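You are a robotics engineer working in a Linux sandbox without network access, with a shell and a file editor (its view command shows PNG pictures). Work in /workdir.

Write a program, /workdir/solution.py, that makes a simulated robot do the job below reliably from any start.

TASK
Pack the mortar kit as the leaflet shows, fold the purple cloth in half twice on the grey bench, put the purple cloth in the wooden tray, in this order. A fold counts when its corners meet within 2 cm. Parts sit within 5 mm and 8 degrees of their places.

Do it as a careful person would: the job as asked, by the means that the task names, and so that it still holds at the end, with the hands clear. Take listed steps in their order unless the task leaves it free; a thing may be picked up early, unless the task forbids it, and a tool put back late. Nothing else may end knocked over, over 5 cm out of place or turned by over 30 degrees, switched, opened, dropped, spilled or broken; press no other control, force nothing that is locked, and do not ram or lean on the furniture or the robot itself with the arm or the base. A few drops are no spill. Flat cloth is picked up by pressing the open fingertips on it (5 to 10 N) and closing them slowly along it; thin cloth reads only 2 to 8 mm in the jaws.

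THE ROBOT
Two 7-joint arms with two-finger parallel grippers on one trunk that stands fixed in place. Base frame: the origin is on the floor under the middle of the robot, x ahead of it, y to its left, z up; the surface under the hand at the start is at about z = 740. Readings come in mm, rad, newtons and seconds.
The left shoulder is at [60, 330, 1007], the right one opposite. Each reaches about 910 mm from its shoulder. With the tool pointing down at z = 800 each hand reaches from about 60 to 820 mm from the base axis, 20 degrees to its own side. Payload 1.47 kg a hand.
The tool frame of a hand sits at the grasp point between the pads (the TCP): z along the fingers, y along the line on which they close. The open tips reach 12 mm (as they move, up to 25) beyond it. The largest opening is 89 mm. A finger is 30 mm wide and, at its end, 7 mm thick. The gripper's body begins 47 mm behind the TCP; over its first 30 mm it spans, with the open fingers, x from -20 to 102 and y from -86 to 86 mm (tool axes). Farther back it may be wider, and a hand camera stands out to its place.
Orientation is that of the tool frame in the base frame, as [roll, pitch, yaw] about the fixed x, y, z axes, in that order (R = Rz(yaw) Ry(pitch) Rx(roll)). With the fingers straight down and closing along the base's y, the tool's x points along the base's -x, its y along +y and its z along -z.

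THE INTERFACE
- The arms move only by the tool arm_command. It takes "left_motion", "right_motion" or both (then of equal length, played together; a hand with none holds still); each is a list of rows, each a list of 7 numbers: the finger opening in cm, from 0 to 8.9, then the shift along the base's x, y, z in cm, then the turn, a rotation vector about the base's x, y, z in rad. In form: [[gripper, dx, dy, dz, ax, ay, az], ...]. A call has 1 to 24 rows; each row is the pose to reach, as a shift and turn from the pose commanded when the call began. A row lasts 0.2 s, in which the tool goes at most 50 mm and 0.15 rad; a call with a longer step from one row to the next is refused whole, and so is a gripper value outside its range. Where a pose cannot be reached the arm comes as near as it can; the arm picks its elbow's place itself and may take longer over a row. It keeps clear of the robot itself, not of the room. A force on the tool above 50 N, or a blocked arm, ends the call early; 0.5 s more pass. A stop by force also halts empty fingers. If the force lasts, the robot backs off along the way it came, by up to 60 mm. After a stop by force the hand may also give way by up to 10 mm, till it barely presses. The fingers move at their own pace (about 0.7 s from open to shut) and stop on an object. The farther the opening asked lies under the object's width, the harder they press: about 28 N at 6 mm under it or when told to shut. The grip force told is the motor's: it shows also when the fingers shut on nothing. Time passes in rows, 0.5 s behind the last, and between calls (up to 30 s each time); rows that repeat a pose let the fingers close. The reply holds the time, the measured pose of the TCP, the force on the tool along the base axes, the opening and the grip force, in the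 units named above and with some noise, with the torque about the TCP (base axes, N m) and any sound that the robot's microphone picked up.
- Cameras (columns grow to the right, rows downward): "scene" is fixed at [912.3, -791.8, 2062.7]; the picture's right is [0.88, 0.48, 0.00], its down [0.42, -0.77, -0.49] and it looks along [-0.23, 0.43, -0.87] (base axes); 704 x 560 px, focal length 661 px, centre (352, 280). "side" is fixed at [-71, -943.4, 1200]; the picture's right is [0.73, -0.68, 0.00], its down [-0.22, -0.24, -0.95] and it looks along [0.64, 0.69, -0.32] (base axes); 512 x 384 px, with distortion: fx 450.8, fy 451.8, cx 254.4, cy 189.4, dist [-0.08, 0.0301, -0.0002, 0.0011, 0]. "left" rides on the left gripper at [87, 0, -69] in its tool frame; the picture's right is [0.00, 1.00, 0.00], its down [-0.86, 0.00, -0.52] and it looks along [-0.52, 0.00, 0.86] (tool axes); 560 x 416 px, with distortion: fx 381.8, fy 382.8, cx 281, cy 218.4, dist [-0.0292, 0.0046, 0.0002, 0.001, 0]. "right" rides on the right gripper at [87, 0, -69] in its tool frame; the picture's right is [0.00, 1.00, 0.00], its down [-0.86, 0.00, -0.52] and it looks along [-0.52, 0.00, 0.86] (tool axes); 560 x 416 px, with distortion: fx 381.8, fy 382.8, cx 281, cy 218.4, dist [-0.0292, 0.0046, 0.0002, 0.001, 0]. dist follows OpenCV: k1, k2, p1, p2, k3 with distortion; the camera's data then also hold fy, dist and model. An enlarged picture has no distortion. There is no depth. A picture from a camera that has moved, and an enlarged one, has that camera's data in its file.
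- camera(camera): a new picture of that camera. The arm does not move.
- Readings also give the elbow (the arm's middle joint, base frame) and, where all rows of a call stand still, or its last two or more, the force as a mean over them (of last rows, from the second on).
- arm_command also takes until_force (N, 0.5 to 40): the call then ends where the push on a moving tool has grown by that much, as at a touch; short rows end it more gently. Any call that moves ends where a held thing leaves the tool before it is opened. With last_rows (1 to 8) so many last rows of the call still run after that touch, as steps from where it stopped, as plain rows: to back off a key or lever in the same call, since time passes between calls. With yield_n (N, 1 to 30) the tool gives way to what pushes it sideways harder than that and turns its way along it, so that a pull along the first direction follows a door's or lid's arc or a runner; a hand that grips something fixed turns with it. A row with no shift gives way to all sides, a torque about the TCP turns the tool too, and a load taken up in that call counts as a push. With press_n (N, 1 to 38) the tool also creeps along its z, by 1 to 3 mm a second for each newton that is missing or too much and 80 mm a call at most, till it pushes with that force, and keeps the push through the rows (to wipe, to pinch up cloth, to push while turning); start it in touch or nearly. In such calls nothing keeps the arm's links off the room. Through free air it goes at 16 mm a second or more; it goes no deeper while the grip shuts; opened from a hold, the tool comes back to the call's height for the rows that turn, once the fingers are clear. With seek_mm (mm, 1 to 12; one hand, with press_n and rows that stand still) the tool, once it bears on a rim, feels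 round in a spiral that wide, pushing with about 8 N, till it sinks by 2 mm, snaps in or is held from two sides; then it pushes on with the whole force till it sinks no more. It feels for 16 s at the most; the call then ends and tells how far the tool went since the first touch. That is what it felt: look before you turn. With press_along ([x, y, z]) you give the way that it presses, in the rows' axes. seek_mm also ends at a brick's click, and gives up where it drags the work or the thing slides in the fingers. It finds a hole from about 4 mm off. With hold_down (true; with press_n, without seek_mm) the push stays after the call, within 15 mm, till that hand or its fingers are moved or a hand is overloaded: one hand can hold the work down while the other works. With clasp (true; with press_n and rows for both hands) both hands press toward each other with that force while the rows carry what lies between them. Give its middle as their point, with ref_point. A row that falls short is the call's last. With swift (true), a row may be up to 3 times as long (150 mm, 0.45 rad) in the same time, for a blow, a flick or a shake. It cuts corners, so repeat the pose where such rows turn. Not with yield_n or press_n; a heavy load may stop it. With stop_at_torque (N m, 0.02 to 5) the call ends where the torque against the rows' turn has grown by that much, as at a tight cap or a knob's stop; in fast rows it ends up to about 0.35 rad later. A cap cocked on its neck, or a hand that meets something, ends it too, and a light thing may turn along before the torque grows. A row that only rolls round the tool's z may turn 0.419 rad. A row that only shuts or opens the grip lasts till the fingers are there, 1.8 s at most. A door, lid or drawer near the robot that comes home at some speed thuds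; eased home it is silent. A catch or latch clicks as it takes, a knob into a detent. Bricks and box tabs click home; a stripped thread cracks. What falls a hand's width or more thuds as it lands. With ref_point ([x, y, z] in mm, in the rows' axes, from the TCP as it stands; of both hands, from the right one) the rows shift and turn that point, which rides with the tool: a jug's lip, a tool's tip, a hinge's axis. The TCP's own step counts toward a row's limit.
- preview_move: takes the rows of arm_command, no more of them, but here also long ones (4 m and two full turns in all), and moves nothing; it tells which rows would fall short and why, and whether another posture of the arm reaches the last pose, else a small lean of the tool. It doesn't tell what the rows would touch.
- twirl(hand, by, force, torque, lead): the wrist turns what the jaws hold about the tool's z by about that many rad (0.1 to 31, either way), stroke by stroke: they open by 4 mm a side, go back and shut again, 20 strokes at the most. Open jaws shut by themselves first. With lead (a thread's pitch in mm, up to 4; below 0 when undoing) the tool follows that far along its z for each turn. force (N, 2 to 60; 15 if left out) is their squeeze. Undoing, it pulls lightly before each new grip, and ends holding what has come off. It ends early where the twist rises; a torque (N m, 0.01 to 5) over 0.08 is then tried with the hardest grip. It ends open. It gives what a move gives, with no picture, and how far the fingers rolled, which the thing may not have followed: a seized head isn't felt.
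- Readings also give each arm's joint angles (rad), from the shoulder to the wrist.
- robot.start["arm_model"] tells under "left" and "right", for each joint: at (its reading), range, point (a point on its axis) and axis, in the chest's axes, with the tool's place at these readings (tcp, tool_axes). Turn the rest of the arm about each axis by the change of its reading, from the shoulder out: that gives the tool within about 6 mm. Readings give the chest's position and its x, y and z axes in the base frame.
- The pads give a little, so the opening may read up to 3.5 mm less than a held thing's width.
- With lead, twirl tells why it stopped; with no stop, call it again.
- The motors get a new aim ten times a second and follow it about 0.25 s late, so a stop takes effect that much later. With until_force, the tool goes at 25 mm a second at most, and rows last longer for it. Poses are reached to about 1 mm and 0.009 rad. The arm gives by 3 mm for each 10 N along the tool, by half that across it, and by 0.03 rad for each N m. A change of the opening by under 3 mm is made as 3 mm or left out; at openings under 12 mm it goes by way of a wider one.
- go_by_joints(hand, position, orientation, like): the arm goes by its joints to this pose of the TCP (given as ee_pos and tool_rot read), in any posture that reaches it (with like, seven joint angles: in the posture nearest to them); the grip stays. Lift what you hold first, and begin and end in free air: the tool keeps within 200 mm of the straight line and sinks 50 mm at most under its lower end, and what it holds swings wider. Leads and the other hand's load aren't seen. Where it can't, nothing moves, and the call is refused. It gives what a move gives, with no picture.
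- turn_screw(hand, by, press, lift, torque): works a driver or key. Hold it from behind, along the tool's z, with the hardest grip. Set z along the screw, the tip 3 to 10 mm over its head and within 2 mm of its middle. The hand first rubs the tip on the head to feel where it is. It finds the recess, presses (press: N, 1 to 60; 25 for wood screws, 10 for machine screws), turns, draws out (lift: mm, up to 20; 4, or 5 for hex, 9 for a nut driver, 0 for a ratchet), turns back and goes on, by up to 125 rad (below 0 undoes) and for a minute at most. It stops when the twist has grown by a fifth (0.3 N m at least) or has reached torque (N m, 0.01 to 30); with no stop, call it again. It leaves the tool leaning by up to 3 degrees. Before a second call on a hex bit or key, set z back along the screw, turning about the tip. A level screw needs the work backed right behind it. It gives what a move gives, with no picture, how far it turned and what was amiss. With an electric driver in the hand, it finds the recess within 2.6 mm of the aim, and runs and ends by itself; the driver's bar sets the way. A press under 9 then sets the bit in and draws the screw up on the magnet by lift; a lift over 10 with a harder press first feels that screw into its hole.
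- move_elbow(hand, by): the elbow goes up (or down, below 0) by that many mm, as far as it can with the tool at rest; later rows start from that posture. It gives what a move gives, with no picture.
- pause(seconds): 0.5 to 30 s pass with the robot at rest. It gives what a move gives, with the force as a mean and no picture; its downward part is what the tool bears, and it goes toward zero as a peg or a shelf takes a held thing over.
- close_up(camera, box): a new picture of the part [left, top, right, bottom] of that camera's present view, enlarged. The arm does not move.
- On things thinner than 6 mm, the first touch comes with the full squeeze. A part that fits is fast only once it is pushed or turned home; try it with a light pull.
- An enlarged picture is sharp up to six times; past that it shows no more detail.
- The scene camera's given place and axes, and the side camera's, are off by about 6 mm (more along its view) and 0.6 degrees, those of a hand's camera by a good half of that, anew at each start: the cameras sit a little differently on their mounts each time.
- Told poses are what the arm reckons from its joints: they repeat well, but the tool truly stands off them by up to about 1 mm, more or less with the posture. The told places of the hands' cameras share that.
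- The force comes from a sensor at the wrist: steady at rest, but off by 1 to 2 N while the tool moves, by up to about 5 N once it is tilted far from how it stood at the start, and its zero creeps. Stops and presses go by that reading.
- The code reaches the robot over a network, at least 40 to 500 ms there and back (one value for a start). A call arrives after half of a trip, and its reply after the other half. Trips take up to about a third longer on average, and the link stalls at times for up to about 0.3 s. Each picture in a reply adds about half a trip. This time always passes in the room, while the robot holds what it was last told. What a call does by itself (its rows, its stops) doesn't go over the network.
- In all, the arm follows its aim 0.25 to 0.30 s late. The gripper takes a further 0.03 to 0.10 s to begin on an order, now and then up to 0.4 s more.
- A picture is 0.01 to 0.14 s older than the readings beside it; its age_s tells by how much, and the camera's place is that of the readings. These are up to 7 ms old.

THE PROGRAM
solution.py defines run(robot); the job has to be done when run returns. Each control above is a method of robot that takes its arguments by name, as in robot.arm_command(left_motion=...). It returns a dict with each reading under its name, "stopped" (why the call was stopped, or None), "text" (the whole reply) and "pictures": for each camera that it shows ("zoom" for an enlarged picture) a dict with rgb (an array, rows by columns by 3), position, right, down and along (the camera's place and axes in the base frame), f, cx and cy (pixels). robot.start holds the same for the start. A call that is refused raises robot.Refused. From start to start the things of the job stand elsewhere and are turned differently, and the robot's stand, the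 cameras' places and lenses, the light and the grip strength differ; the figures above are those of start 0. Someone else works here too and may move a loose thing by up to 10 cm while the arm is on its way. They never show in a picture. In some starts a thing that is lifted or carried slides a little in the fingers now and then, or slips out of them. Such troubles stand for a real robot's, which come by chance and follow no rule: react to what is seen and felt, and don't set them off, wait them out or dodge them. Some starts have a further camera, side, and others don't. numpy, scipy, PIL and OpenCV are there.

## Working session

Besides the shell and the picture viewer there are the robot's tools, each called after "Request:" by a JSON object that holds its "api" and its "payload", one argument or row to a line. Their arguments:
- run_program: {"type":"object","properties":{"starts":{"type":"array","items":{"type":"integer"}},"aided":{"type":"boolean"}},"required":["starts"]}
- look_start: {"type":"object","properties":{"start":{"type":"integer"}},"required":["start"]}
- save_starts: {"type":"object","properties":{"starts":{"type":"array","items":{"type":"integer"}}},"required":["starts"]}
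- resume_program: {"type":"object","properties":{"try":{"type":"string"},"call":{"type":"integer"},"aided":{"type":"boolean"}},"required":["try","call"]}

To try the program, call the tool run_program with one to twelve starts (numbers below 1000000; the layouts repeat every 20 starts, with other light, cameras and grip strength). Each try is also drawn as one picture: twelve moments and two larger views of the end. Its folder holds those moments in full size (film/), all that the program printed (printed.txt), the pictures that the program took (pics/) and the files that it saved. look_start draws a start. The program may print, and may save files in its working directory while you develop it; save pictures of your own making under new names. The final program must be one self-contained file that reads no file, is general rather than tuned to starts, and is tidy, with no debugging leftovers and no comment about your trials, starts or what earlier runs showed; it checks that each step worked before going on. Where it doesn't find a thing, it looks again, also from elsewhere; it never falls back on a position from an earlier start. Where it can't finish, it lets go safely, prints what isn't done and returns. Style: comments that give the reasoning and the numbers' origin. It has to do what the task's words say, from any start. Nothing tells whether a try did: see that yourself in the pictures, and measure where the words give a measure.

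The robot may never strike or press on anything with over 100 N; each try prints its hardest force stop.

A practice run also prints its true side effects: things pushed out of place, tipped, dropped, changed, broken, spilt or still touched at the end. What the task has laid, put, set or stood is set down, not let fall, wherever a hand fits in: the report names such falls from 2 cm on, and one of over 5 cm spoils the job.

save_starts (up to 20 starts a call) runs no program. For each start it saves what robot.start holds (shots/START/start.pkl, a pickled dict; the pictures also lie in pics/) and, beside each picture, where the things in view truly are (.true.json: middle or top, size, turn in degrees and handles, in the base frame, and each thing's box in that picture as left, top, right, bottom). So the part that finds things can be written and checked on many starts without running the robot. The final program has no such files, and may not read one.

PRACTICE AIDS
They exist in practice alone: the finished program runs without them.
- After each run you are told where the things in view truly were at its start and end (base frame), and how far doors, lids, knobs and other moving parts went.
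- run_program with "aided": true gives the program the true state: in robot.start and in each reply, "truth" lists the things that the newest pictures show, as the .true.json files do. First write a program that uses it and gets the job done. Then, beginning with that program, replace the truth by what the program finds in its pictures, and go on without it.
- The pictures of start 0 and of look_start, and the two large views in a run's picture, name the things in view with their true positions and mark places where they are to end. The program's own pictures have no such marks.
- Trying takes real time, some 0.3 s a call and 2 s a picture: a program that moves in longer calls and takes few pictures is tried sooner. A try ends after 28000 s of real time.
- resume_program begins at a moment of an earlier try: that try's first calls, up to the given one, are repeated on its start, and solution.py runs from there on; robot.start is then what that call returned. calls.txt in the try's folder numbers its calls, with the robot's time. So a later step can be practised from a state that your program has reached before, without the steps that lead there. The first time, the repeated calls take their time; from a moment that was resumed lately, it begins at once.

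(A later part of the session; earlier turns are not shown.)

```bash
cd /workdir && cat src/a_head.py src/b_arms.py src/g_scene.py src/j_run.py
```

```text
"""Pack the mortar kit, fold the purple cloth twice and lay it in the wooden tray.

Lengths are in mm and angles in degrees, in the base frame, unless a name says otherwise.
Everything is found with the two hand cameras, which first calibrate themselves on the
bench.  The left hand packs the kit; both hands fold and carry the cloth.
"""
from collections import namedtuple

import cv2
import numpy as np
from scipy import ndimage, optimize
from scipy.spatial.transform import Rotation as Rot

BENCH = 740.0                       # height of the bench top, from the robot's description
UP = np.array([0.0, 0.0, 1.0])
SHOULDER = {"left": np.array([60.0, 330.0, 1007.0]), "right": np.array([60.0, -330.0, 1007.0])}


class GiveUp(Exception):
    """A step cannot be finished; the text says why."""


def unit(v):
    return np.asarray(v, float) / max(np.linalg.norm(v), 1e-9)


def heading(angle):
    """The level unit vector at this azimuth."""
    return np.array([np.cos(np.radians(angle)), np.sin(np.radians(angle)), 0.0])


def azimuth(v):
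    return float(np.degrees(np.arctan2(v[1], v[0])))


def wrap(angle, about=0.0, period=360.0):
    """The equivalent of an angle that is nearest to `about`."""
    return about + (angle - about + period / 2) % period - period / 2


def spin(angle):
    return Rot.from_euler("z", angle, degrees=True)


def at_height(p, z):
    return np.array([p[0], p[1], z], float)


# ---------------------------------------------------------------------------- arms
# A hand's pose is seven numbers: the place of the shut fingertips (x, y, z), the azimuth of
# the gripper's camera side, the lean (by how many degrees the fingers point toward +x and
# toward +y) and the opening.

TIP = np.array([0.0, 0.0, 25.0])    # the shut fingertips lie this far beyond the TCP
REACH = 690.0                       # level reach from the shoulder, 30 short of a straight elbow
WRIST_RANGE = 155.0                 # the last joint turns +-175 degrees; keep a margin


def tip_short(opening):
    """The fingers swing on links, so open tips end this much short of shut ones (touched off)."""
    return 25.0 - np.interp(opening, [0, 11, 20, 30, 45, 60, 75, 89],
                            [24.3, 25, 25.2, 25, 23.6, 21.4, 17, 12.2])


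def tool_rotation(yaw, lean_x=0.0, lean_y=0.0):
    down = Rot.from_euler("x", 180, degrees=True)
    return Rot.from_rotvec([lean_y, -lean_x, 0], degrees=True) * spin(yaw) * down


def pose(p, yaw, opening, lean=(0.0, 0.0)):
    return np.r_[p, yaw, lean[:2], opening].astype(float)


def bearing(hand, p):
    return azimuth(np.asarray(p)[:2] - SHOULDER[hand][:2])


def in_reach(hand, p):
    """The point itself, or the nearest one that the hand reaches pointing down."""
    d = np.asarray(p, float) - SHOULDER[hand]
    # The wrist is 272 above the fingertips and 76 short of them; upper arm and forearm add up to 649.
    most = min(REACH, 76 + np.sqrt(630 ** 2 - (d[2] + 272) ** 2))
    return at_height(SHOULDER[hand][:2] + unit(d[:2]) * np.clip(np.linalg.norm(d[:2]), 190, most), p[2])


def between(a, b, step=45.0, rows=1):
    """Rows from pose a (left out) to pose b, within a row's limits of 50 mm and 0.15 rad."""
    turn = np.linalg.norm(b[3:6] - a[3:6])
    way = np.linalg.norm(b[:3] - a[:3]) + np.radians(np.linalg.norm(b[4:6] - a[4:6])) * TIP[2]
    return list(np.linspace(a, b, max(rows, int(way / step) + 1, int(turn / 7.5) + 1) + 1)[1:])


class Arms:
    """Moves the hands by absolute poses and keeps the latest readings."""

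    def __init__(self, robot):
        self.robot = robot
        self.state = robot.start
        self.camera = {hand: Camera() for hand in SHOULDER}
        self.opening = {hand: 89.0 for hand in SHOULDER}        # as last ordered
        self.aim = {hand: None for hand in SHOULDER}            # ordered pose, where it is known

    def rotation(self, hand):
        return Rot.from_euler("xyz", self.state[hand + "_tool_rot"])

    def tip(self, hand):
        return np.array(self.state[hand + "_ee_pos"]) + self.rotation(hand).apply(TIP)

    def width(self, hand):
        return float(self.state[hand + "_gripper_width"])

    def grips(self, hand):
        """Whether something keeps the jaws from their order.  Cloth reads 2 or more, and nothing reads 0."""
        return self.width(hand) > self.opening[hand] + 1.0

    def measured(self, hand):
        fingers = self.rotation(hand).apply(UP)
        lean = unit(fingers[:2]) * np.degrees(np.arccos(np.clip(-fingers[2], -1, 1)))
        upright = Rot.from_rotvec([lean[1], -lean[0], 0], degrees=True).inv() * self.rotation(hand)
        # The last joint tells which of the yaw's equivalents the wrist is really at.
        roll = np.degrees(self.state[hand + "_joint angles"][6]) * (1 if hand == "left" else -1)
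        yaw = wrap(azimuth(upright.apply([1, 0, 0])), roll + bearing(hand, self.tip(hand)))
        return pose(self.tip(hand), yaw, self.opening[hand], lean)

    def now(self, hand):
        """The pose that the next rows start from."""
        return self.measured(hand) if self.aim[hand] is None else self.aim[hand].copy()

    def play(self, paths, **options):
        """Run rows of poses (hand -> rows).  Returns why the arm stopped early, or None."""
        count = max(len(rows) for rows in paths.values())
        for first in range(0, count, 24):
            motion, last = {}, {}
            for hand, rows in paths.items():
                start = self.now(hand)
                turn0 = tool_rotation(*start[3:6])
                motion[hand + "_motion"] = []
                for i in range(first, min(first + 24, count)):
                    last[hand] = np.array(rows[min(i, len(rows) - 1)], float)
                    turn = tool_rotation(*last[hand][3:6])
                    shift = last[hand][:3] - turn.apply(TIP) - start[:3] + turn0.apply(TIP)
                    motion[hand + "_motion"].append([float(np.clip(last[hand][6] / 10, 0, 8.9)),
                                                     *(shift / 10), *(turn * turn0.inv()).as_rotvec()])
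            self.state = self.robot.arm_command(**motion, **options)
            why = self.state["stopped"]
            for hand, row in last.items():
                self.opening[hand] = row[6]
                miss = np.linalg.norm(self.tip(hand) - row[:3])
                # After a stop or a press the robot has chosen its own aim: go by the readings.
                self.aim[hand] = None if why or options or miss > 1.8 else row
                if miss > 12 and not why and not options:
                    why = "fell short"
            if why:
                return why
        return None

    def target(self, hand, to=None, by=(0, 0, 0), yaw=None, lean=None, opening=None):
        """The present pose with some of its parts replaced."""
        a = self.now(hand)
        return pose((a[:3] if to is None else to) + np.asarray(by, float), a[3] if yaw is None else yaw,
                    a[6] if opening is None else opening, a[4:6] if lean is None else lean)

    def go(self, goals, step=45.0, rows=1, **options):
        """Move the hands (hand -> pose) in straight lines, together."""
        rows = max(len(between(self.now(h), goal, step, rows)) for h, goal in goals.items())
        return self.play({h: between(self.now(h), goal, step, rows) for h, goal in goals.items()}, **options)

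    def move(self, hand, step=45.0, rows=1, **parts):
        return self.go({hand: self.target(hand, **parts)}, step, rows)

    def through(self, stations, step=45.0):
        """Move the hands through several stations (each hand -> pose) in as few calls as possible."""
        last, paths = {hand: self.now(hand) for hand in stations[0]}, {hand: [] for hand in stations[0]}
        for goals in stations:
            rows = max(len(between(last[hand], goal, step)) for hand, goal in goals.items())
            for hand, goal in goals.items():
                paths[hand] += between(last[hand], goal, step, rows)
            last = goals
        return self.play(paths)

    def touch(self, hand, depth=20.0, force=3.0):
        """Lower the hand slowly till it meets something.  Returns whether it did."""
        return bool(self.go({hand: self.target(hand, by=-UP * depth)}, step=2.0, until_force=force))

    def settle(self, hand, p, yaw):
        """Go to an upright pose with the elbow above the line from shoulder to wrist.

        The arm picks its own elbow during rows and can wander to a joint's limit.  This plane
        posture is far from all of them.  The link lengths are those of the arm model.
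        """
        side = 1 if hand == "left" else -1
        d = np.asarray(p) + TIP - SHOULDER[hand]
        out, up = np.hypot(d[0], d[1]) - 76.0, d[2] + 247.0
        span, upper, fore = np.hypot(out, up), 297.7, 351.2
        j2 = np.pi / 2 - np.arctan2(up, out) - 0.177 - np.arccos(
            np.clip((upper ** 2 + span ** 2 - fore ** 2) / (2 * upper * span), -1, 1))
        j4 = 3.541 - np.arccos(np.clip((upper ** 2 + fore ** 2 - span ** 2) / (2 * upper * fore), -1, 1))
        swing = np.radians(bearing(hand, p))
        like = [-side * swing, j2, 0.0, j4, 0.0, np.pi - j2 - j4, side * (np.radians(yaw) - swing)]
        try:
            self.state = self.robot.go_by_joints(
                hand=hand, position=[float(v) for v in p + TIP], like=[float(v) for v in like],
                orientation=[float(v) for v in tool_rotation(yaw).as_euler("xyz")])
            self.aim[hand] = None
        except self.robot.Refused:
            self.move(hand, to=p, yaw=yaw, lean=(0, 0))

    def look(self, hand):
        picture = self.robot.camera(camera=hand)["pictures"][hand]
        return View(picture, self.camera[hand], self.tip(hand), self.rotation(hand), self.width(hand))


# ---------------------------------------------------------------------------- the scene

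TRAVEL = BENCH + 115    # fingertips at this height pass over the full stack, which is 93 high
GOOD_FIT = 0.38         # the right thing in the right place scores 0.45 to 0.7

# Places of the left hand (x, y, yaw) from which it sees its side of the bench; the right hand
# mirrors them.  Opposite yaws serve the calibration.  The second round looks from elsewhere.
SURVEYS = [[(500, 330, -90), (480, 60, -90), (560, 150, 0), (480, 0, 90), (480, 380, 90)],
           [(560, 450, 20), (400, 330, -120), (640, 250, -30), (400, 120, 120), (560, -80, 0), (430, -120, 60)]]
SURVEY_HEIGHT = BENCH + 290     # above the leaflet, which is 266 high


def mirrored(hand, x, y, z):
    return np.array([x, y if hand == "left" else -y, z], float)


def hand_boxes(opening):
    """Boxes round the fingers and the gripper: back, front, half width, underside, from the tips."""
    return [(-15, 15, opening / 2 + 8, 0), (-15, 15, opening / 2 + 20, 14), (-56, 102, 86, 68)]


def box_gaps(tip, yaw, boxes, points):
    """For each box and point: their level distance, and the point's height over the underside."""
    x, y, z = spin(-yaw).apply(points - tip).T
    back, front, half, underside = np.array(boxes, float).T[:, :, None]
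    return np.maximum(np.maximum(back - x, x - front), np.abs(y) - half), z - underside


class Scene:
    """The things on the bench as last seen."""

    def __init__(self, arms):
        self.arms = arms
        self.things = {}
        self.cloth = None
        self.front = None       # the bench reaches at least this near to the robot

    def park(self, hand):
        """Put a hand out of the other's way, in a good posture."""
        self.rise(hand, SURVEY_HEIGHT - 90)
        self.arms.settle(hand, mirrored(hand, 400, 480, SURVEY_HEIGHT - 40), 0.0)

    def rise(self, hand, height=TRAVEL):
        tip = self.arms.tip(hand)
        if tip[2] < height - 2:
            self.arms.move(hand, to=at_height(tip, height), step=30.0)

    def let_go(self):
        """Set down whatever the hands hold, open them and lift them clear."""
        arms = self.arms
        holding = [hand for hand in SHOULDER if arms.grips(hand)]
        if holding:
            arms.go({hand: arms.target(hand, to=at_height(arms.tip(hand), BENCH + 4)) for hand in holding},
                    step=4.0, until_force=4.0)
            arms.go({hand: arms.target(hand, opening=min(arms.width(hand) + 14, 89)) for hand in holding}, rows=4)
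        for hand in SHOULDER:
            self.rise(hand, BENCH + 200)

    def travel(self, hand, goal):
        """Go to a pose by way of the travelling height."""
        start = self.arms.now(hand)
        over = [np.r_[p[:2], max(p[2], TRAVEL), p[3:]] for p in (start, goal)]
        why = self.arms.through([{hand: p} for p in over + [goal]])
        if why:
            self.rise(hand)
        return why is None

    def survey(self, hand, attempt=0):
        self.rise(hand, SURVEY_HEIGHT)
        views = []
        for x, y, yaw in SURVEYS[attempt % 2]:
            self.arms.move(hand, to=mirrored(hand, x, y, SURVEY_HEIGHT),
                           yaw=yaw if hand == "left" else -yaw, lean=(0, 0), opening=89)
            views.append(self.arms.look(hand))
        return views

    def find(self, name, views, around=None, reach=140.0):
        """Look for a thing in the views, everywhere or round a place.  Returns whether it was found."""
        low, high = ((220, -640), (780, 640)) if around is None else (around[:2] - reach, around[:2] + reach)
        others = [thing for other, thing in self.things.items() if other != name]
        found = [thing for thing in candidates(name, views, low, high)
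                 if not any(other.covers(thing.place, 4.0) for other in others)]
        board = self.things.get("board")
        if board and name in PARTS and (around is None or board.covers(around, reach)):
            # A part may also lie on the board, in its place or, after a slip, anywhere.
            for base in {BOARD_TOP, PARTS[name].seat[2]}:
                for thing in candidates(name, views, board.place - 115, board.place + 115, BENCH + base)[:2]:
                    if board.covers(thing.place) and thing.score > 0.2:
                        found.append(thing.refitted(views, 4.0, rise=6.0) if len(views) > 1 else thing)
        best = max(found, key=lambda thing: thing.score, default=None)
        if best is None or best.score < GOOD_FIT:
            return False
        self.things[name] = best
        return True

    def search(self, name, hand):
        """Find a thing that is not where it was expected, from both rounds of places if need be."""
        for attempt in range(3):
            if self.find(name, self.survey(hand, attempt)):
                return
        raise GiveUp(f"the {name} cannot be found")

    def first_look(self):
        """Calibrate both cameras and find the tray, the board and the parts."""
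        views = {}
        for hand in ("left", "right"):
            self.arms.settle(hand, mirrored(hand, 500, 330, SURVEY_HEIGHT), -90.0 if hand == "left" else 90.0)
        for hand in ("right", "left"):
            views[hand] = self.survey(hand)
            calibrate(self.arms.camera[hand], views[hand])
            if hand == "right":
                if not self.find("tray", views[hand]):
                    self.search("tray", hand)
                self.park(hand)
        self.cloth = find_cloth(views["left"] + views["right"])
        # Each find rules its place out for the next, so the least mistakable things come first.
        for name in ("board", "mortar", "cover", "sieve", "pestle", "brush", "scoop"):
            if not self.find(name, views["left"]):
                self.search(name, "left")
        self.front = self.obstacles()[:, 0].min()

    def obstacles(self, *but):
        return np.concatenate([thing.top_points() for name, thing in self.things.items() if name not in but])


# ---------------------------------------------------------------------------- the job

def run(robot):
    scene = Scene(Arms(robot))
    packer, folder = Packer(scene), Folder(scene)
    steps = [("finding the things", scene.first_look),
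             ("packing the mortar kit", packer.pack_all),
             ("the cloth's first fold", folder.first_fold),
             ("the cloth's second fold", folder.second_fold),
             ("putting the cloth in the tray", folder.transfer),
             ("the last check of the kit", packer.check_all)]
    try:
        while steps:
            steps[0][1]()
            steps.pop(0)
    except (GiveUp, robot.Refused) as reason:
        print(f"Stopped: {reason}.")
    finally:
        print("Not done: " + "; ".join(text for text, _ in steps) + "." if steps else "The job is done.")
        scene.let_go()
```

```bash
cd /workdir && cat src/f_things.py src/c_view.py
```

```text
# ---------------------------------------------------------------------------- the things
# Long parts lie along their own x, with the handle toward +x.  The board's x runs toward the
# pockets' handle ends and its y from the scoop's pocket toward the pestle's.  Colours are
# redness and blueness against the grey bench, with wide margins round the measured ones.

def brass(red, blue):       # measured (0.23, -0.9); paler in a highlight, duller in deep shade
    return (blue < -0.3) & (red > -0.05) & (red < -0.55 * blue)


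def orange(red, blue):      # the cover (0.27, -0.45)
    return (red > 0.17) & (red < 0.42) & (blue < -0.2) & (blue > -0.65)


def pale_wood(red, blue):   # the scoop (0.15, -0.3) and the tray (0.18, -0.31)
    return (red > 0.05) & (red < 0.27) & (blue < -0.14) & (blue > -0.58)


def steel(red, blue):       # the sieve (0, -0.09)
    return (np.abs(red) < 0.09) & (blue < 0.15) & (blue > -0.3)


def blue_paint(red, blue):  # the end of the brush's handle (-0.39, 0.44)
    return (red < -0.06) & (blue > 0.12)


def brush_colour(red, blue):    # with pale wood, a yellowish ferrule and bristles
    return ((red > -0.08) & (red < 0.2) & (blue < -0.06) & (blue > -0.65)) | blue_paint(red, blue)


def board_colour(red, blue):    # brown (0.3, -0.31) with green floors (-0.21, -0.15)
    return ((red > 0.2) & (blue < -0.12) & (blue > -0.52)) | ((red < -0.12) & (blue < 0))


def purple(red, blue):      # the cloth's ground (0.58, 0.37)
    return (red > 0.35) & (blue > 0.05)


BOARD_TOP = 28.0
PESTLE_HEAD = np.array([(20, 7.3), (36.5, 11), (48, 11), (52.3, 8.7), (55, 2)])
BRUSH_TOP = [(-11, 21), (-3.5, 21), (9.5, 9), (53.5, 9)]
BRUSH_PAINT_EDGE = np.array([(31.5, -9, 13.5), (31.5, 9, 13.5)])
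SCOOP_HOLLOW = contour([(-48, 12), (-13, 12), (-6, 8), (-4.5, 0)], 17)[:-1]
BOARD_LINES = [
    contour([(-106.3, 88), (106.3, 88)], BOARD_TOP),
    ring(30.7, BOARD_TOP, (-66.6, 49.6)),
    contour([(-57.1, 13.2), (57.1, 13.2)], BOARD_TOP, (37.5, 52.6)),
    contour([(-57.3, 22.3), (9.2, 22.3), (9.2, 10.7), (57.3, 10.7)], BOARD_TOP, (8.0, -9.3)),
    contour([(-51.7, 16.7), (1.7, 16.7), (1.7, 8.7), (51.7, 8.7)], BOARD_TOP, (17.5, -62.3))]
TRAY_RIM = [(-130, 104), (-127, 110), (-121, 112.5), (121, 112.5), (127, 110), (130, 104)]
SHAPES = {
    "board": Shape(BOARD_LINES, [], BOARD_LINES, board_colour, 360),
    "tray": Shape([contour(TRAY_RIM, 28)], [block(TRAY_RIM, 0, 28)], [], pale_wood, 180),
    "mortar": Shape([ring(28, 45), ring(23, 45)], [drum(28, 1, 45)], [ring(28, 45), ring(23.3, 45)], brass, 0),
    "sieve": Shape([ring(28, 28), ring(18.5, 28)], [drum(28, 13, 28)],
                   [ring(28, 28), ring(19.3, 28), ring(18, 26.5)], steel, 0),
    "cover": Shape([ring(28, 12)], [drum(28, 7, 12.5)], [ring(7, 29)], orange, 0),
    "pestle": Shape([contour(np.r_[PESTLE_HEAD[::-1] * [-1, 1], PESTLE_HEAD], 11)],
                    [octagonal(PESTLE_HEAD), octagonal(PESTLE_HEAD * [-1, 1]), octagonal([(-21, 7.3), (21, 7.3)])],
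                    [], brass, 180),
    "brush": Shape([contour([(-53.5, 14.5), (-11, 15), *BRUSH_TOP], 11)],
                   [block([(9, 9), (53.5, 9)], 1, 13), block(BRUSH_TOP[:3], 0, 14),
                    block([(-53.5, 14.5), (-10, 15)], 2, 12)], [contour(BRUSH_TOP, 14), BRUSH_PAINT_EDGE],
                   brush_colour, 360, (None, blue_paint)),
    "scoop": Shape([contour([(-49, 15), (0, 15), (0, 7), (50, 7)], 12)],
                   [block([(-49, 15), (0, 15)], 2, 16), block([(-1, 7), (50, 7)], 2, 13)],
                   [SCOOP_HOLLOW], pale_wood, 360, (pale_wood, pale_wood)),
}


class Thing:
    """Where a thing stands, and how well that fits the pictures."""

    def __init__(self, name, place, yaw, score=1.0):
        self.name, self.shape, self.place, self.yaw, self.score = name, SHAPES[name], place, yaw, score

    def world(self, points):
        return self.place + spin(self.yaw).apply(points)

    def own(self, points):
        return spin(-self.yaw).apply(points - self.place)

    def covers(self, point, margin=0.0):
        border = self.shape.plan[0][:, :2].astype(np.float32)
        return cv2.pointPolygonTest(border, tuple(self.own(point)[:2]), True) > -margin

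    def top_points(self):
        """Points all over its footprint, at the height of its top."""
        points = np.r_[self.shape.inside, dotted(self.shape.plan[0], 4.0)[0]]
        points[:, 2] = self.shape.height
        return self.world(points)

    def refitted(self, views, reach, rise=0.0):
        """The best pose in the views within reach of this one; rise frees the height as well."""
        degrees = np.degrees(1 / self.shape.radius)

        def posed(q):
            return self.place + q[:3], spin(self.yaw + q[3] * degrees)

        q, score = fit(self.shape, views, posed, [reach, reach, rise, reach if self.shape.period else 0])
        share = self.shape.colour_share(views, *posed(q))
        return Thing(self.name, self.place + q[:3], self.yaw + q[3] * degrees, score * min(1.0, share / 0.6))


def candidates(name, views, low, high, base=BENCH):
    """Fitted poses of a thing between two corners, the best first."""
    shape = SHAPES[name]
    grid = Grid(np.array(low[:2]) - shape.radius, np.array(high[:2]) + shape.radius, 2.0 if shape.radius < 80 else 3.0)
    found = [Thing(name, place, yaw).refitted(views, 4.0) for place, yaw in spot(shape, views, grid, base)]
    return sorted(found, key=lambda thing: -thing.score)


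CLOTH_GRID = Grid((200, -720), (950, 520), 1.0)
HEM = 13.0      # the purple strip between each short edge of the cloth and its dark band


class Outline:
    """A level rectangle with the axes ahead and left, and the sides depth and length along them."""

    def __init__(self, centre, yaw, depth, length):
        self.centre, self.yaw, self.depth, self.length = centre, yaw, depth, length
        self.ahead, self.left = heading(yaw), heading(yaw + 90)


class Cloth(Outline):
    """The cloth as seen from above, however it is folded.

    corners: near right, far right, far left and near left.
    square: the share of its hull that the corners' quadrangle takes up, 0.95 with its wavy hems.
    whole: whether the views showed all four corners and a little round them.
    """

    def __init__(self, mask, ground, seen, z, yaw):
        self.ground, self.seen = ground, seen
        self.points = CLOTH_GRID.place(np.argwhere(mask), z)
        hull = cv2.convexHull(self.points[:, :2].astype(np.float32))
        yaw = wrap(cv2.minAreaRect(hull)[2], yaw, 90)
        diagonals = np.array([heading(yaw + turn) for turn in (-135, -45, 45, 135)])
        self.corners = c = self.points[(self.points @ diagonals.T).argmax(0)]
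        across, along = (c[1] + c[2] - c[0] - c[3]) / 2, (c[2] + c[3] - c[0] - c[1]) / 2
        super().__init__(c.mean(0), azimuth(along) - 90, np.cross(across, unit(along))[2], np.linalg.norm(along))
        self.square = self.depth * self.length / cv2.contourArea(hull)
        around = CLOTH_GRID.cell(c[:, None] + 8 * diagonals).reshape(-1, 2).T
        self.whole = bool(ndimage.map_coordinates(seen, around, order=0).all())

    def edge(self, through, out):
        """Where the outline crosses the line through a point in the direction out, a finger wide."""
        offsets = self.points - through
        lane = np.abs(offsets @ np.cross(UP, out)) < 15
        return through + out * np.percentile(offsets[lane] @ out, 99.8)

    def has_moved(self, view):
        """Whether a later view differs in a patch over 20 wide, more than raised edges seem to shift."""
        rgb, seen = view.chart(CLOTH_GRID, self.centre[2])
        differs = (purple(*tint(rgb)) != self.ground) & seen & self.seen
        return ndimage.distance_transform_edt(differs).max() > 10

    def hem_ends(self, view, back):
        """How far the top layer and the longest layer reach past the far left corner, `back` behind it.

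        Going out from the middle, the top layer shows its purple ground, its dark band and its hem.
        """
        way, lane = np.arange(-110, 15, 0.5), back + np.arange(-3, 4)
        points = self.corners[2] + UP * 3 + way[:, None, None] * self.left - lane[:, None] * self.ahead
        rgb = cv2.remap(view.rgb, view.project(points).astype(np.float32), None, cv2.INTER_LINEAR).mean(axis=1)
        changes = way[np.flatnonzero(np.diff(ndimage.median_filter(purple(*tint(rgb)), 5)))]
        return (changes[1] + HEM, changes[-1]) if len(changes) >= 3 else (0.0, 0.0)


def find_cloth(views, z=BENCH + 2, yaw=0.0):
    """The cloth in the views, or None.  All its colours are bluer than bench and wood by 0.3 or more."""
    votes, cover = np.zeros(CLOTH_GRID.shape + (2,)), np.zeros(CLOTH_GRID.shape + (1,))
    for view in views:
        rgb, seen = view.chart(CLOTH_GRID, z)
        votes += np.dstack(tint(rgb)) * seen[..., None]
        cover += seen[..., None]
    red, blue = np.moveaxis(votes / np.maximum(cover, 1), -1, 0)
    ground = purple(red, blue)
    labels, count = ndimage.label(ndimage.binary_opening((blue > 0.16) | ground))
    # The brush's handle is blue too, but only the cloth has purple.  Deep shade can hide the dark
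    # band, so a piece as small as a stretch of the hem counts.
    sizes = np.bincount(labels[ground], minlength=count + 1)
    mask = ndimage.binary_fill_holes((sizes > 400)[labels] & (labels > 0))
    return Cloth(mask, ground, cover[..., 0] > 0, z, yaw) if mask.any() else None

# ---------------------------------------------------------------------------- pictures

def blur(image, sigma):
    return cv2.GaussianBlur(image.astype(np.float32), (0, 0), sigma)


def tint(rgb):
    """Redness and blueness, log(R/G) and log(B/G), which shade hardly changes."""
    log = np.log(rgb + 8)
    return log[..., 0] - log[..., 1], log[..., 2] - log[..., 1]


def edge_tensor(rgb, sigma):
    """Products (rows-rows, rows-columns, columns-columns) of the colour gradient.

    Logarithms make it independent of the light.  Hue counts double, as shadows change it little.
    """
    log = np.log(blur(rgb, sigma) + 15)
    mean = log.mean(axis=2, keepdims=True)
    down, right = np.gradient((mean + 2 * (log - mean)) * sigma / np.sqrt(3), axis=(0, 1))
    return np.dstack([(down * down).sum(2), (down * right).sum(2), (right * right).sum(2)]).astype(np.float32)


def saturate(strength):
    """An edge's worth from 0 to 1; a step of a fifth in brightness gets half marks."""
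    return strength / (strength + 0.08)


class Grid:
    """Level cells between two corners; rows run along x, columns along y."""

    def __init__(self, low, high, step):
        self.low, self.step = np.array(low[:2], float), step
        self.shape = tuple(int(n) + 1 for n in (np.array(high[:2]) - self.low) / step)

    def place(self, cells, z):
        xy = self.low + self.step * np.asarray(cells, float)
        return np.concatenate([xy, np.full(xy.shape[:-1] + (1,), z)], -1)

    def points(self, z):
        return self.place(np.moveaxis(np.indices(self.shape), 0, -1), z)

    def cell(self, points):
        return (np.asarray(points, float)[..., :2] - self.low) / self.step


class Camera:
    """What has been learnt about a hand's camera."""

    def __init__(self):
        self.mount = np.zeros(6)    # shift (mm) and turn (rad) from the told place, in its own axes
        self.white = np.ones(3)     # the colour in which it shows the grey bench


class View:
    """A hand camera's picture with its geometry."""

    def __init__(self, picture, camera, tip, rotation, width):
        self.raw = np.asarray(picture["rgb"]).astype(np.float32)
        self.told_place = np.array(picture["position"], float)
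        self.told_axes = np.column_stack([picture["right"], picture["down"], picture["along"]])
        self.focal = np.array([picture["f"], picture.get("fy", picture["f"])], float)
        self.centre = np.array([picture["cx"], picture["cy"]], float)
        self.lens = np.array(picture.get("dist", np.zeros(5)), float)
        self.tip, self.rotation, self.width = tip, rotation, width
        self.correct(camera)

    def remount(self, mount):
        self.place = self.told_place + self.told_axes @ mount[:3]
        self.axes = self.told_axes @ Rot.from_rotvec(mount[3:]).as_matrix()

    def correct(self, camera):
        self.remount(camera.mount)
        self.rgb = (self.raw / camera.white).astype(np.float32)
        self.tensors = {}
        # The pixels that the fingers do not hide; a finger is 30 wide and thickens from 7.
        outline = np.array([(15, -1, 0), (15, 8, 0), (-15, -1, 0), (-15, 8, 0), (15, 16, -22),
                            (-15, -1, -60), (15, -1, -60), (15, 22, -60)], float)
        fingers = [self.tip + self.rotation.apply(
            (outline + [0, self.width / 2, -tip_short(self.width)]) * [1, side, 1]) for side in (-1, 1)]
        self.free = np.ones(self.raw.shape[:2], np.uint8)
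        self.hide(fingers)

    def hide(self, solids):
        """Disregard what these convex solids cover."""
        for solid in solids:
            hull = cv2.convexHull(self.project(solid).astype(np.int32))
            cv2.fillConvexPoly(self.free, hull, 0)
            cv2.polylines(self.free, [hull], True, 0, 5)
        self.tensors = {}

    def project(self, points):
        c = (np.asarray(points, float) - self.place) @ self.axes
        # Clipping keeps points far outside the view from folding back in through the lens terms.
        x, y = np.moveaxis(np.clip(c[..., :2] / np.maximum(c[..., 2:], 1.0), -1.6, 1.6), -1, 0)
        k1, k2, p1, p2, k3 = self.lens
        r2 = x * x + y * y
        radial = 1 + r2 * (k1 + r2 * (k2 + r2 * k3))
        bent = np.stack([x * radial + 2 * p1 * x * y + p2 * (r2 + 2 * x * x),
                         y * radial + p1 * (r2 + 2 * y * y) + 2 * p2 * x * y], -1)
        return bent * self.focal + self.centre

    def lift(self, pixels, z):
        """The points at height z that these pixels show."""
        matrix = np.array([[self.focal[0], 0, self.centre[0]], [0, self.focal[1], self.centre[1]], [0, 0, 1]])
        flat = cv2.undistortPoints(np.asarray(pixels, float).reshape(-1, 1, 2), matrix, self.lens)[:, 0]
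        rays = np.c_[flat, np.ones(len(flat))] @ self.axes.T
        return self.place + rays * ((z - self.place[2]) / rays[:, 2])[:, None]

    def edges(self, sigma):
        if sigma not in self.tensors:
            self.tensors[sigma] = edge_tensor(self.rgb, sigma)
            self.tensors[sigma][self.free == 0] = np.nan
        return self.tensors[sigma]

    def chart(self, grid, z):
        """The picture redrawn on a level grid at height z, and the cells that it shows well."""
        points, height = grid.points(z), self.place[2] - z
        pixels = self.project(points).astype(np.float32)
        seen = cv2.remap(self.free, pixels, None, cv2.INTER_NEAREST, borderValue=0) > 0
        seen &= np.linalg.norm(points - self.place, axis=2) < 1.7 * height
        smooth = blur(self.rgb, 0.3 * grid.step * self.focal[0] / height)
        return cv2.remap(smooth, pixels, None, cv2.INTER_LINEAR, borderMode=cv2.BORDER_REPLICATE), seen
```

```bash
cd /workdir && cat src/h_kit.py; cat dev/chooks.py dev/cloth_only.py dev/h5.py my/band.py
```

```text
# ---------------------------------------------------------------------------- packing the kit

Part = namedtuple("Part", "width grip seat rim")
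# In the leaflet's order.  width: across the jaws.  grip: the fingertips' place on the part (x, z),
# near its balance and just above where its seat's rim will be.  seat: its place on the board.
# rim: the height of the edge that it has to pass on its way in.
PARTS = {
    "mortar": Part(56, (0, 27), (-66.6, 49.6, 12), BOARD_TOP),
    "sieve": Part(56, (0, 16), (-66.6, 49.6, 43), 57),
    "cover": Part(18, (0, 15), (-66.6, 49.6, 64), 71),
    "pestle": Part(15, (0, 6.5), (37.5, 52.6, 19), BOARD_TOP),
    "brush": Part(19, (25, 6), (8.3, -9.3, 23), BOARD_TOP),
    "scoop": Part(30, (-15, 6), (17.7, -62.3, 23), BOARD_TOP),
}
JAW_ROOM = 16.0     # the jaws open this much wider than the part
SQUEEZE = 10.0      # ordering this much less than its width gives the full 28 N


def overlap(name):
    """How far down the fingers reach on a part: it can sag by so much and still be held."""
    return SHAPES[name].height - PARTS[name].grip[1]


class Packer:
    """Packs the kit with the left hand, on whose side it lies."""

    hand = "left"

    def __init__(self, scene):
        self.scene, self.arms, self.things = scene, scene.arms, scene.things
        self.packed = set()

    def pack_all(self):
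        self.measure_board()
        for name in PARTS:
            self.pack(name)
        self.check_all()

    def check_all(self):
        """Look over the packed kit and see to any part in doubt.  The cover vouches for the stack."""
        views = self.measure_board()
        for name in ("cover", "pestle", "brush", "scoop"):
            part = self.seat(name).refitted(views, 5.0, rise=5.0)
            if part.score < GOOD_FIT or not self.seated(part):
                self.pack(name)
        self.scene.park(self.hand)

    def pack(self, name):
        """Move a part until it is seen in its place; it may be moved away or slip on the way."""
        self.packed.discard(name)
        for _ in range(10):
            part = self.hover_over(name)
            if self.seated(part):
                self.packed.add(name)
                return
            if self.pick(part):
                self.place(part)
        raise GiveUp(f"the {name} will not go into its place")

    def seat(self, name):
        board = self.things["board"]
        return Thing(name, board.world(PARTS[name].seat), board.yaw)

    def seated(self, part):
        """Well inside the task's 5 mm and 8 degrees; a part left on a rim stands 5 or more too high."""
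        seat, period = self.seat(part.name), part.shape.period
        off = part.place - seat.place
        return (np.hypot(off[0], off[1]) < 3.8 and abs(off[2]) < 3.2
                and (not period or abs(wrap(part.yaw - seat.yaw, 0, period)) < 5))

    def move_board(self, board):
        """Take a new pose of the board; what is packed goes with it."""
        self.things["board"] = board
        self.things.update({name: self.seat(name) for name in self.packed})

    def measure_board(self):
        """Fit the board from close by and from opposite sides.  Returns the two views.

        The mean of the two fits is its place.  Half their difference is what the camera is still
        off by at this range, as that error turns with the hand.
        """
        camera = self.arms.camera[self.hand]
        for _ in range(3):
            board, views = self.things["board"], []
            for yaw in wrap(board.yaw, -90, 180) + np.array([0.0, 180.0]):
                self.scene.travel(self.hand, pose(at_height(board.place + 15 * heading(yaw), TRAVEL), yaw, 89))
                views.append(self.arms.look(self.hand))
                self.hide_packed(views[-1])
            first, second = (board.refitted([view], 6.0) for view in views)
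            error = (first.place - second.place) / 2
            if min(first.score, second.score) > GOOD_FIT and np.linalg.norm(error) < 4:
                self.move_board(Thing("board", first.place - error, (first.yaw + second.yaw) / 2))
                camera.mount[:3] -= views[0].told_axes.T @ error
                for view in views:
                    view.correct(camera)
                return views
            self.scene.search("board", self.hand)
            self.move_board(self.things["board"])
        raise GiveUp("the board cannot be measured")

    def hide_packed(self, view):
        view.hide([self.things[name].world(solid) for name in self.packed for solid in SHAPES[name].solids])

    def grasp(self, part):
        """The hand's pose for gripping a part, turned so that it keeps clear of the neighbours."""
        spec = PARTS[part.name]
        tip = part.world([spec.grip[0], 0, spec.grip[1] - tip_short(spec.width)])
        ahead, opening = bearing(self.hand, tip), spec.width + JAW_ROOM
        if part.shape.period == 0:
            # The camera's side is best turned away from the leaflet and the wall.
            choices = [(yaw, abs(yaw + 90) / 100) for yaw in np.arange(-135.0, 91.0, 15.0)]
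        elif part.shape.period == 180:
            choices = [(yaw, abs(yaw - ahead) / 100) for yaw in wrap(part.yaw + np.array([0, 180]), ahead)]
        else:
            # The camera sees more of a held brush or scoop from its working end.
            choices = [(wrap(part.yaw + 180, ahead), 0), (wrap(part.yaw, ahead), 1)]
        points = self.scene.obstacles(part.name)

        def merit(choice):
            gap, over = box_gaps(tip, choice[0], hand_boxes(opening), points)
            return np.min(gap[over > -2], initial=10.0) - choice[1]

        yaw = max((choice for choice in choices if abs(choice[0] - ahead) < WRIST_RANGE), key=merit)[0]
        return pose(tip, yaw, opening)

    def hover_over(self, name):
        """Bring the hand over a part, turned as for the grip, and measure the part from there."""
        for _ in range(6):
            guess = self.things[name]
            grasp = self.grasp(guess)
            yaws = [grasp[3]]
            if guess.place[2] > BENCH + 4:
                # Its height is unknown, which takes a second line of sight.
                yaws.insert(0, grasp[3] - 80 * np.sign(grasp[3] - bearing(self.hand, grasp)))
            views = []
            for yaw in yaws:
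                above = guess.place + UP * (guess.shape.height + 55) - 8 * heading(yaw)
                self.scene.travel(self.hand, pose(in_reach(self.hand, above), yaw, 89))
                views.append(self.arms.look(self.hand))
            if not self.scene.find(name, views, guess.place):
                self.look_wider(name)
                continue
            part = self.things[name]
            if np.linalg.norm(part.place - guess.place) < 12 and (len(views) > 1 or part.place[2] == BENCH):
                return part
        raise GiveUp(f"the {name} cannot be measured")

    def look_wider(self, name):
        """Look for a part from higher up and from two sides, and failing that all over the bench."""
        place, views = self.things[name].place, []
        for yaw in (-70.0, 30.0):
            above = in_reach(self.hand, at_height(place + 60 * heading(yaw), BENCH + 200))
            self.scene.travel(self.hand, pose(above, yaw, 89))
            views.append(self.arms.look(self.hand))
        if not self.scene.find(name, views, place, 200.0):
            self.scene.search(name, self.hand)

    def holds(self, name):
        return abs(self.arms.width(self.hand) - PARTS[name].width) < 4

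    def let_go(self, name):
        self.arms.move(self.hand, opening=PARTS[name].width + JAW_ROOM - 4, rows=3)
        self.arms.move(self.hand, by=UP * 35, step=15.0)

    def pick(self, part):
        """Grip a part.  Returns whether it is in the jaws as planned."""
        arms, hand, grasp = self.arms, self.hand, self.grasp(part)
        top = part.place[2] + part.shape.height
        arms.through([{hand: np.r_[grasp[:2], height, grasp[3:]]} for height in (top + 40, top + 6)], step=30.0)
        # The last stretch stops at a touch, in case the part has been moved under a finger.
        arms.go({hand: grasp}, step=5.0, until_force=8.0)
        if np.linalg.norm(arms.tip(hand) - grasp[:3]) > 4:
            arms.move(hand, by=UP * 35)
            return False
        arms.go({hand: grasp})
        arms.move(hand, opening=PARTS[part.name].width - SQUEEZE, rows=5)
        if not self.holds(part.name):
            self.let_go(part.name)
        return self.holds(part.name)

    def carry_rows(self, part, offset, goal):
        """Rows that take a held part to a pose as low as the things on the way allow.

        The straight way competes with ways round, as it is safer to pass the stack than to cross it.
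        offset: the part's origin in the hand's level axes.
        """
        start, points = self.arms.now(self.hand), self.scene.obstacles(part.name)
        length, half = part.shape.plan[0][:, :2].max(0)
        boxes = hand_boxes(PARTS[part.name].width) + [(offset[0] - length, offset[0] + length, half, offset[2])]
        lowest = BENCH + 14 - offset[2]
        best = None
        for side in range(0, 360, 45):
            turned = np.r_[in_reach(self.hand, goal[:3] + 110 * heading(side)), goal[3:]]
            rows = np.array(between(start, turned, 20.0) + between(turned, goal, 20.0))
            for row in rows:
                gap, over = box_gaps(row[:3], row[3], boxes, points)
                row[2] = max(lowest, row[2] + np.max(over[gap < 10], initial=-np.inf) + overlap(part.name) + 2)
            # Rise ahead of an obstacle and sink after it, by at most 15 a row.
            steps = np.abs(np.subtract.outer(np.arange(len(rows)), np.arange(len(rows))))
            rows[:, 2] = (rows[:, 2] - 15 * np.maximum(steps - 1, 0)).max(axis=1)
            cost = (np.square(rows[:, 2] - lowest + 30) * np.linalg.norm(np.diff(
                np.r_[[start], rows][:, :2], axis=0), axis=1)).sum()
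            if best is None or cost < best[0]:
                best = cost, rows
        rows = list(best[1])
        return between(start, np.r_[start[:2], rows[0][2], start[3:]], 15.0) + rows + between(rows[-1], goal)

    def in_hand(self, part, offset, twist, view):
        """The held part's place and turn, or None.  It may have slid along or down the jaws, or pitched."""
        yaw, sag = self.arms.now(self.hand)[3], overlap(part.name) / 2
        along, across = heading(yaw), heading(yaw + 90)

        def posed(q):
            pitch = Rot.from_rotvec(across * q[3] / 50)
            shift = q[0] * along + q[1] * across + q[2] * UP
            return view.tip + shift + pitch.apply(spin(yaw).apply(offset)), pitch * spin(yaw + twist)

        # One view tells a slide from the pose of the grip only roughly, so it has to fit clearly better.
        unmoved = fit(part.shape, [view], posed, [1, 1.5, 0, 0], 0.08)[1]
        q, score = fit(part.shape, [view], lambda q: posed(q - [0, 0, sag, 0]), [9, 1.5, sag + 1, 6], 0.08)
        if score > max(unmoved + 0.07, GOOD_FIT):
            return posed(q * [1, 0, 1, 1] - [0, 0, sag, 0])
        return posed(np.zeros(4)) if unmoved > 0.3 else None

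    def carry(self, part, offset, twist, place, yaw):
        """Bring the held part over a place.  If it slips out, find it again and return False."""
        arms, hand, name = self.arms, self.hand, part.name
        above = place + UP * (overlap(name) + 2) - spin(yaw).apply(offset)
        for _ in range(2):
            why = arms.play({hand: self.carry_rows(part, offset, pose(above, yaw, arms.opening[hand]))})
            if not self.holds(name):
                self.things[name] = Thing(name, at_height(arms.tip(hand), BENCH), arms.now(hand)[3] + twist)
                self.scene.rise(hand)
                self.look_wider(name)
                return False
            if not why:
                return True
        raise GiveUp(f"the way of the {name} is blocked")

    def place(self, part):
        """Carry the gripped part to its seat and set it down; leaves a guess of where it ends."""
        arms, hand, name, seat = self.arms, self.hand, part.name, self.seat(part.name)
        first_yaw = arms.now(hand)[3]
        offset = spin(-first_yaw).apply(part.place - arms.tip(hand)) * [1, 0, 1]    # the jaws centre it
        twist = 180 * round((part.yaw - first_yaw) / 180)
        yaw = wrap(seat.yaw - twist, bearing(hand, seat.place), part.shape.period) if part.shape.period else -90.0
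        if not self.carry(part, offset, twist, at_height(seat.place, BENCH + PARTS[name].rim), yaw):
            return
        view = arms.look(hand)
        held = self.in_hand(part, offset, twist, view)
        if held:
            place, turn = held
            view.hide([place + turn.apply(np.concatenate(part.shape.solids))])
            self.hide_packed(view)
            board = self.things["board"].refitted([view], 3.0)
            if board.score > GOOD_FIT:
                self.move_board(board)
                return self.set_down(name, place + turn.apply(UP * 4) - view.tip)
        # The part or the board is not as it should be: put the part back and measure both anew.
        if self.carry(part, offset, twist, part.place, first_yaw):
            arms.touch(hand, overlap(name) + 6)
            self.let_go(name)
        self.measure_board()

    def set_down(self, name, offset):
        """Lower the held part by touch, feeling round for the way in if it meets the rim."""
        arms, hand, spec, seat = self.arms, self.hand, PARTS[name], self.seat(name)
        yaw = arms.now(hand)[3]
        home = seat.place + UP * 4 - offset
        on_rim = home[2] + spec.rim - spec.seat[2]
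        # The clearance is 1.7 or more each way, so steps of 1.8 cannot miss it.
        for along, across in ((0, 0), (1.8, 0), (-1.8, 0), (0, 1.5), (0, -1.5), (3.6, 0), (-3.6, 0), (0, 0)):
            aim = home + along * heading(yaw) + across * heading(yaw + 90)
            arms.move(hand, to=at_height(aim, max(on_rim + 5, arms.tip(hand)[2])))
            arms.go({hand: arms.target(hand, to=aim - UP * 4)}, step=2.0, until_force=3.0)
            if arms.tip(hand)[2] < on_rim - 2.5 or not self.holds(name):
                break
            arms.move(hand, by=UP * 5)
        self.let_go(name)
        self.things[name] = seat


def spread(C): return round(max(np.linalg.norm(a-b) for a in C for b in C))
def cloth_truth(yaw):
    C=np.array(TRUTH['purple cloth']['own_corners']); return C,spin(-yaw).apply(C[:3]-C[3]).round().astype(int).tolist()
def show_see(s,r,*a):
    o=['seen',r.centre[:2],'yaw',r.yaw,'size',round(r.depth),round(r.length),'sq',float(r.square)]
    if 'purple cloth' not in TRUTH: return o
    C,rel=cloth_truth(r.yaw)
    if r.depth>200: return o+['err',(r.corners-C)[:,:2].round().astype(int).tolist()]
    if r.length>270: return o+['gaps',(C[1]-C[0]).astype(int).tolist(),(C[2]-C[3]).astype(int).tolist(),'err',(r.corners[1:3]-[(C[0]+C[1])/2,(C[2]+C[3])/2])[:,:2].round().astype(int).tolist()]
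    return o+['SPREAD',spread(C),rel,'err',spin(-r.yaw).apply(r.corners[2]-C.mean(0))[:2],'nose',float((r.edge(r.corners[2]-r.ahead*62,-r.left)-C.mean(0))@r.left)]
traced(Folder,'see',show_see)
traced(Folder,'pinch',lambda s,r,c,p,*a:([s.arms.width(h) for h in p],))
traced(Folder,'nip',lambda s,r,*a:(s.arms.width('right'),np.array(s.arms.state['right_joint angles'])))
traced(Folder,'strip_place',lambda s,r,c:(r[:2],'from',c.centre[:2],'front',s.scene.front))
traced(Folder,'even_up',lambda s,r,*a:(r,))
traced(Packer,'check_all',lambda s,r:())
traced(Scene,'let_go',lambda s,r:())
_hm=Cloth.has_moved
def hm(self,view):
    rgb,seen=view.chart(CLOTH_GRID,self.centre[2]); d=(purple(*tint(rgb))!=self.ground)&seen&self.seen
    r=_hm(self,view); log('   has_moved',bool(r),float(ndimage.distance_transform_edt(d).max())); return r
Cloth.has_moved=hm
_he=Cloth.hem_ends
def he(self,view,back):
    r=_he(self,view,back); log('   hem_ends',back,'exposure',float(r[1]-r[0])); return r
Cloth.hem_ends=he
_play2=Arms.play
def play_slow(self,paths,**o):
    t=self.state['t']; j={h:np.round(self.state[h+'_joint angles'],2).tolist() for h in paths}; r=_play2(self,paths,**o); n=max(map(len,paths.values()))
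    if not o and self.state['t']-t>0.35*n+3.5: log('SLOW',round(t),round(self.state['t']-t,1),n,j,[np.round(self.state[h+'_joint angles'],2).tolist() for h in paths])
    return r
Arms.play=play_slow
def quick_start(robot):
    """cloth-only practice: things from truth, parts in the way put on the board"""
    scene=Scene(Arms(robot)); arms=scene.arms; V={}
    for hand in ("left","right"): arms.settle(hand, mirrored(hand, 500, 330, SURVEY_HEIGHT), -90.0 if hand == "left" else 90.0)
    for hand in ("right","left"):
        V[hand]=scene.survey(hand); calibrate(arms.camera[hand],V[hand])
        if hand=='right': scene.park(hand)
    for n,m in NAMES.items():
        T=TRUTH[m]; scene.things[n]=Thing(n,at_height(T['centre'],BENCH),T['yaw']+(90 if n=='tray' else 0))
    scene.cloth=find_cloth(V['left']+V['right']); scene.front=scene.obstacles()[:,0].min(); B=scene.things['board'].place; k=0
    for n in ('scoop','cover','brush','pestle','mortar','sieve'):
        t=scene.things[n]
        if t.place[1]>scene.cloth.corners[3,1]+110: continue
        y=wrap(t.yaw,-30,180) if t.shape.period else -60; c=at_height(t.place,746); w=PARTS[n].width
        for i in range(1):
            arms.through([{'left':pose(c+UP*90,y,w+25)},{'left':pose(c,y,w+25)}]); arms.move('left',opening=w-10,rows=4)
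            q=at_height(B+[-60+60*(k%3),-20+100*(k//3),0],746+30)
            arms.through([{'left':pose(c+UP*75,y,w-10)},{'left':pose(q+UP*45,-90,w-10)},{'left':pose(q,-90,w-10)}]); arms.move('left',opening=w+12,rows=3); arms.move('left',by=UP*80); k+=1
    return scene
def probe(f,tag,ref,hand='right'):
    f.arms.look(hand,tag); T=TRUTH['purple cloth']; C=np.array(T['own_corners']); R=spin(-ref.yaw); o=ref.corners[2]*[1,1,0]+[0,0,740]
    log('  ',tag.ljust(6),R.apply(C-o).round().astype(int).tolist(),'mid',R.apply(T['centre']-o).round().astype(int).tolist()[:2],'top',T['top_z'],'spread',spread(C))
def pop(default={}):
    import fcntl
    with open('/workdir/queue.txt','r+') as f:
        fcntl.flock(f,fcntl.LOCK_EX); L=f.read().split('\n'); f.seek(0); f.truncate(); f.write('\n'.join(L[1:]))
    log('VARIANT',L[0]); return {**default,**eval(L[0] or '{}')}
def resumed(robot,run):
    import glob
    scene=Scene(Arms(robot)); arms=scene.arms
    for f in sorted(glob.glob(f'/workdir/runs/{run}/v*.pkl')):
        d=pickle.load(open(f,'rb')); arms.camera[d['hand']].mount=d['mount']; arms.camera[d['hand']].white=d['white']
        if d['t']<=robot.start['t']+1: TRUTH.update(d['truth'])
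    for n,m in NAMES.items():
        T=TRUTH[m]; scene.things[n]=Thing(n,at_height(T['centre'],T['foot_top_z'][0]),T['yaw']+(90 if n=='tray' else 0))
    for h in SHOULDER: arms.opening[h]=arms.width(h) if robot.start[h+'_grasp_force']<5 else 0
    scene.front=scene.things['board'].place[0]-300
    scene.cloth=Outline(np.array(TRUTH['purple cloth']['centre']),0,141,363)
    f=Folder(scene); f.depth,f.length=282,362
    return f
def run(robot):
    V=pop(dict(FLAP_ARC=150.,FLAP_END=40.)); globals().update(V)
    f=Folder(quick_start(robot)); f.even_up=lambda a:True; f.first_fold(); f.second_fold(); f.draw_into_tray(f.scene.cloth); f.see_folded()
exec(open('dev/lib.py').read())
from multiprocessing import Pool
def one(d):
    fs=sorted(glob.glob(d+'/v*.png')); k=[i for i,f in enumerate(fs) if 'turn_over' in f]
    out=[]
    for f in [f for f in fs[max(k)+1:] if f.endswith('_see.png')]:
        v=load(f); T=v.truth.get('purple cloth'); 
        if not T: continue
        z=747 if T['centre'][2]>748 else 742
        p=find_cloth([v],z,azimuth(v.rotation.apply([1,0,0])))
        if not p or not p.whole: continue
        cells=tuple(np.round(CLOTH_GRID.cell(p.points)).astype(int).T); mask=np.zeros(CLOTH_GRID.shape,bool); mask[cells]=True
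        band=ndimage.distance_transform_edt(mask&~p.ground)>5
        q=CLOTH_GRID.place(np.argwhere(band),z); dist=(p.corners[2]-q)@p.left
        out.append((int(dist.min()),int(dist.max())))
    return d[5:],out
ds=sum([sorted(glob.glob(f'runs/{r}_start*')) for r in sys.argv[1:]],[])
with Pool(4) as P:
    for x in P.map(one,ds): print(*x,end='; ')
```

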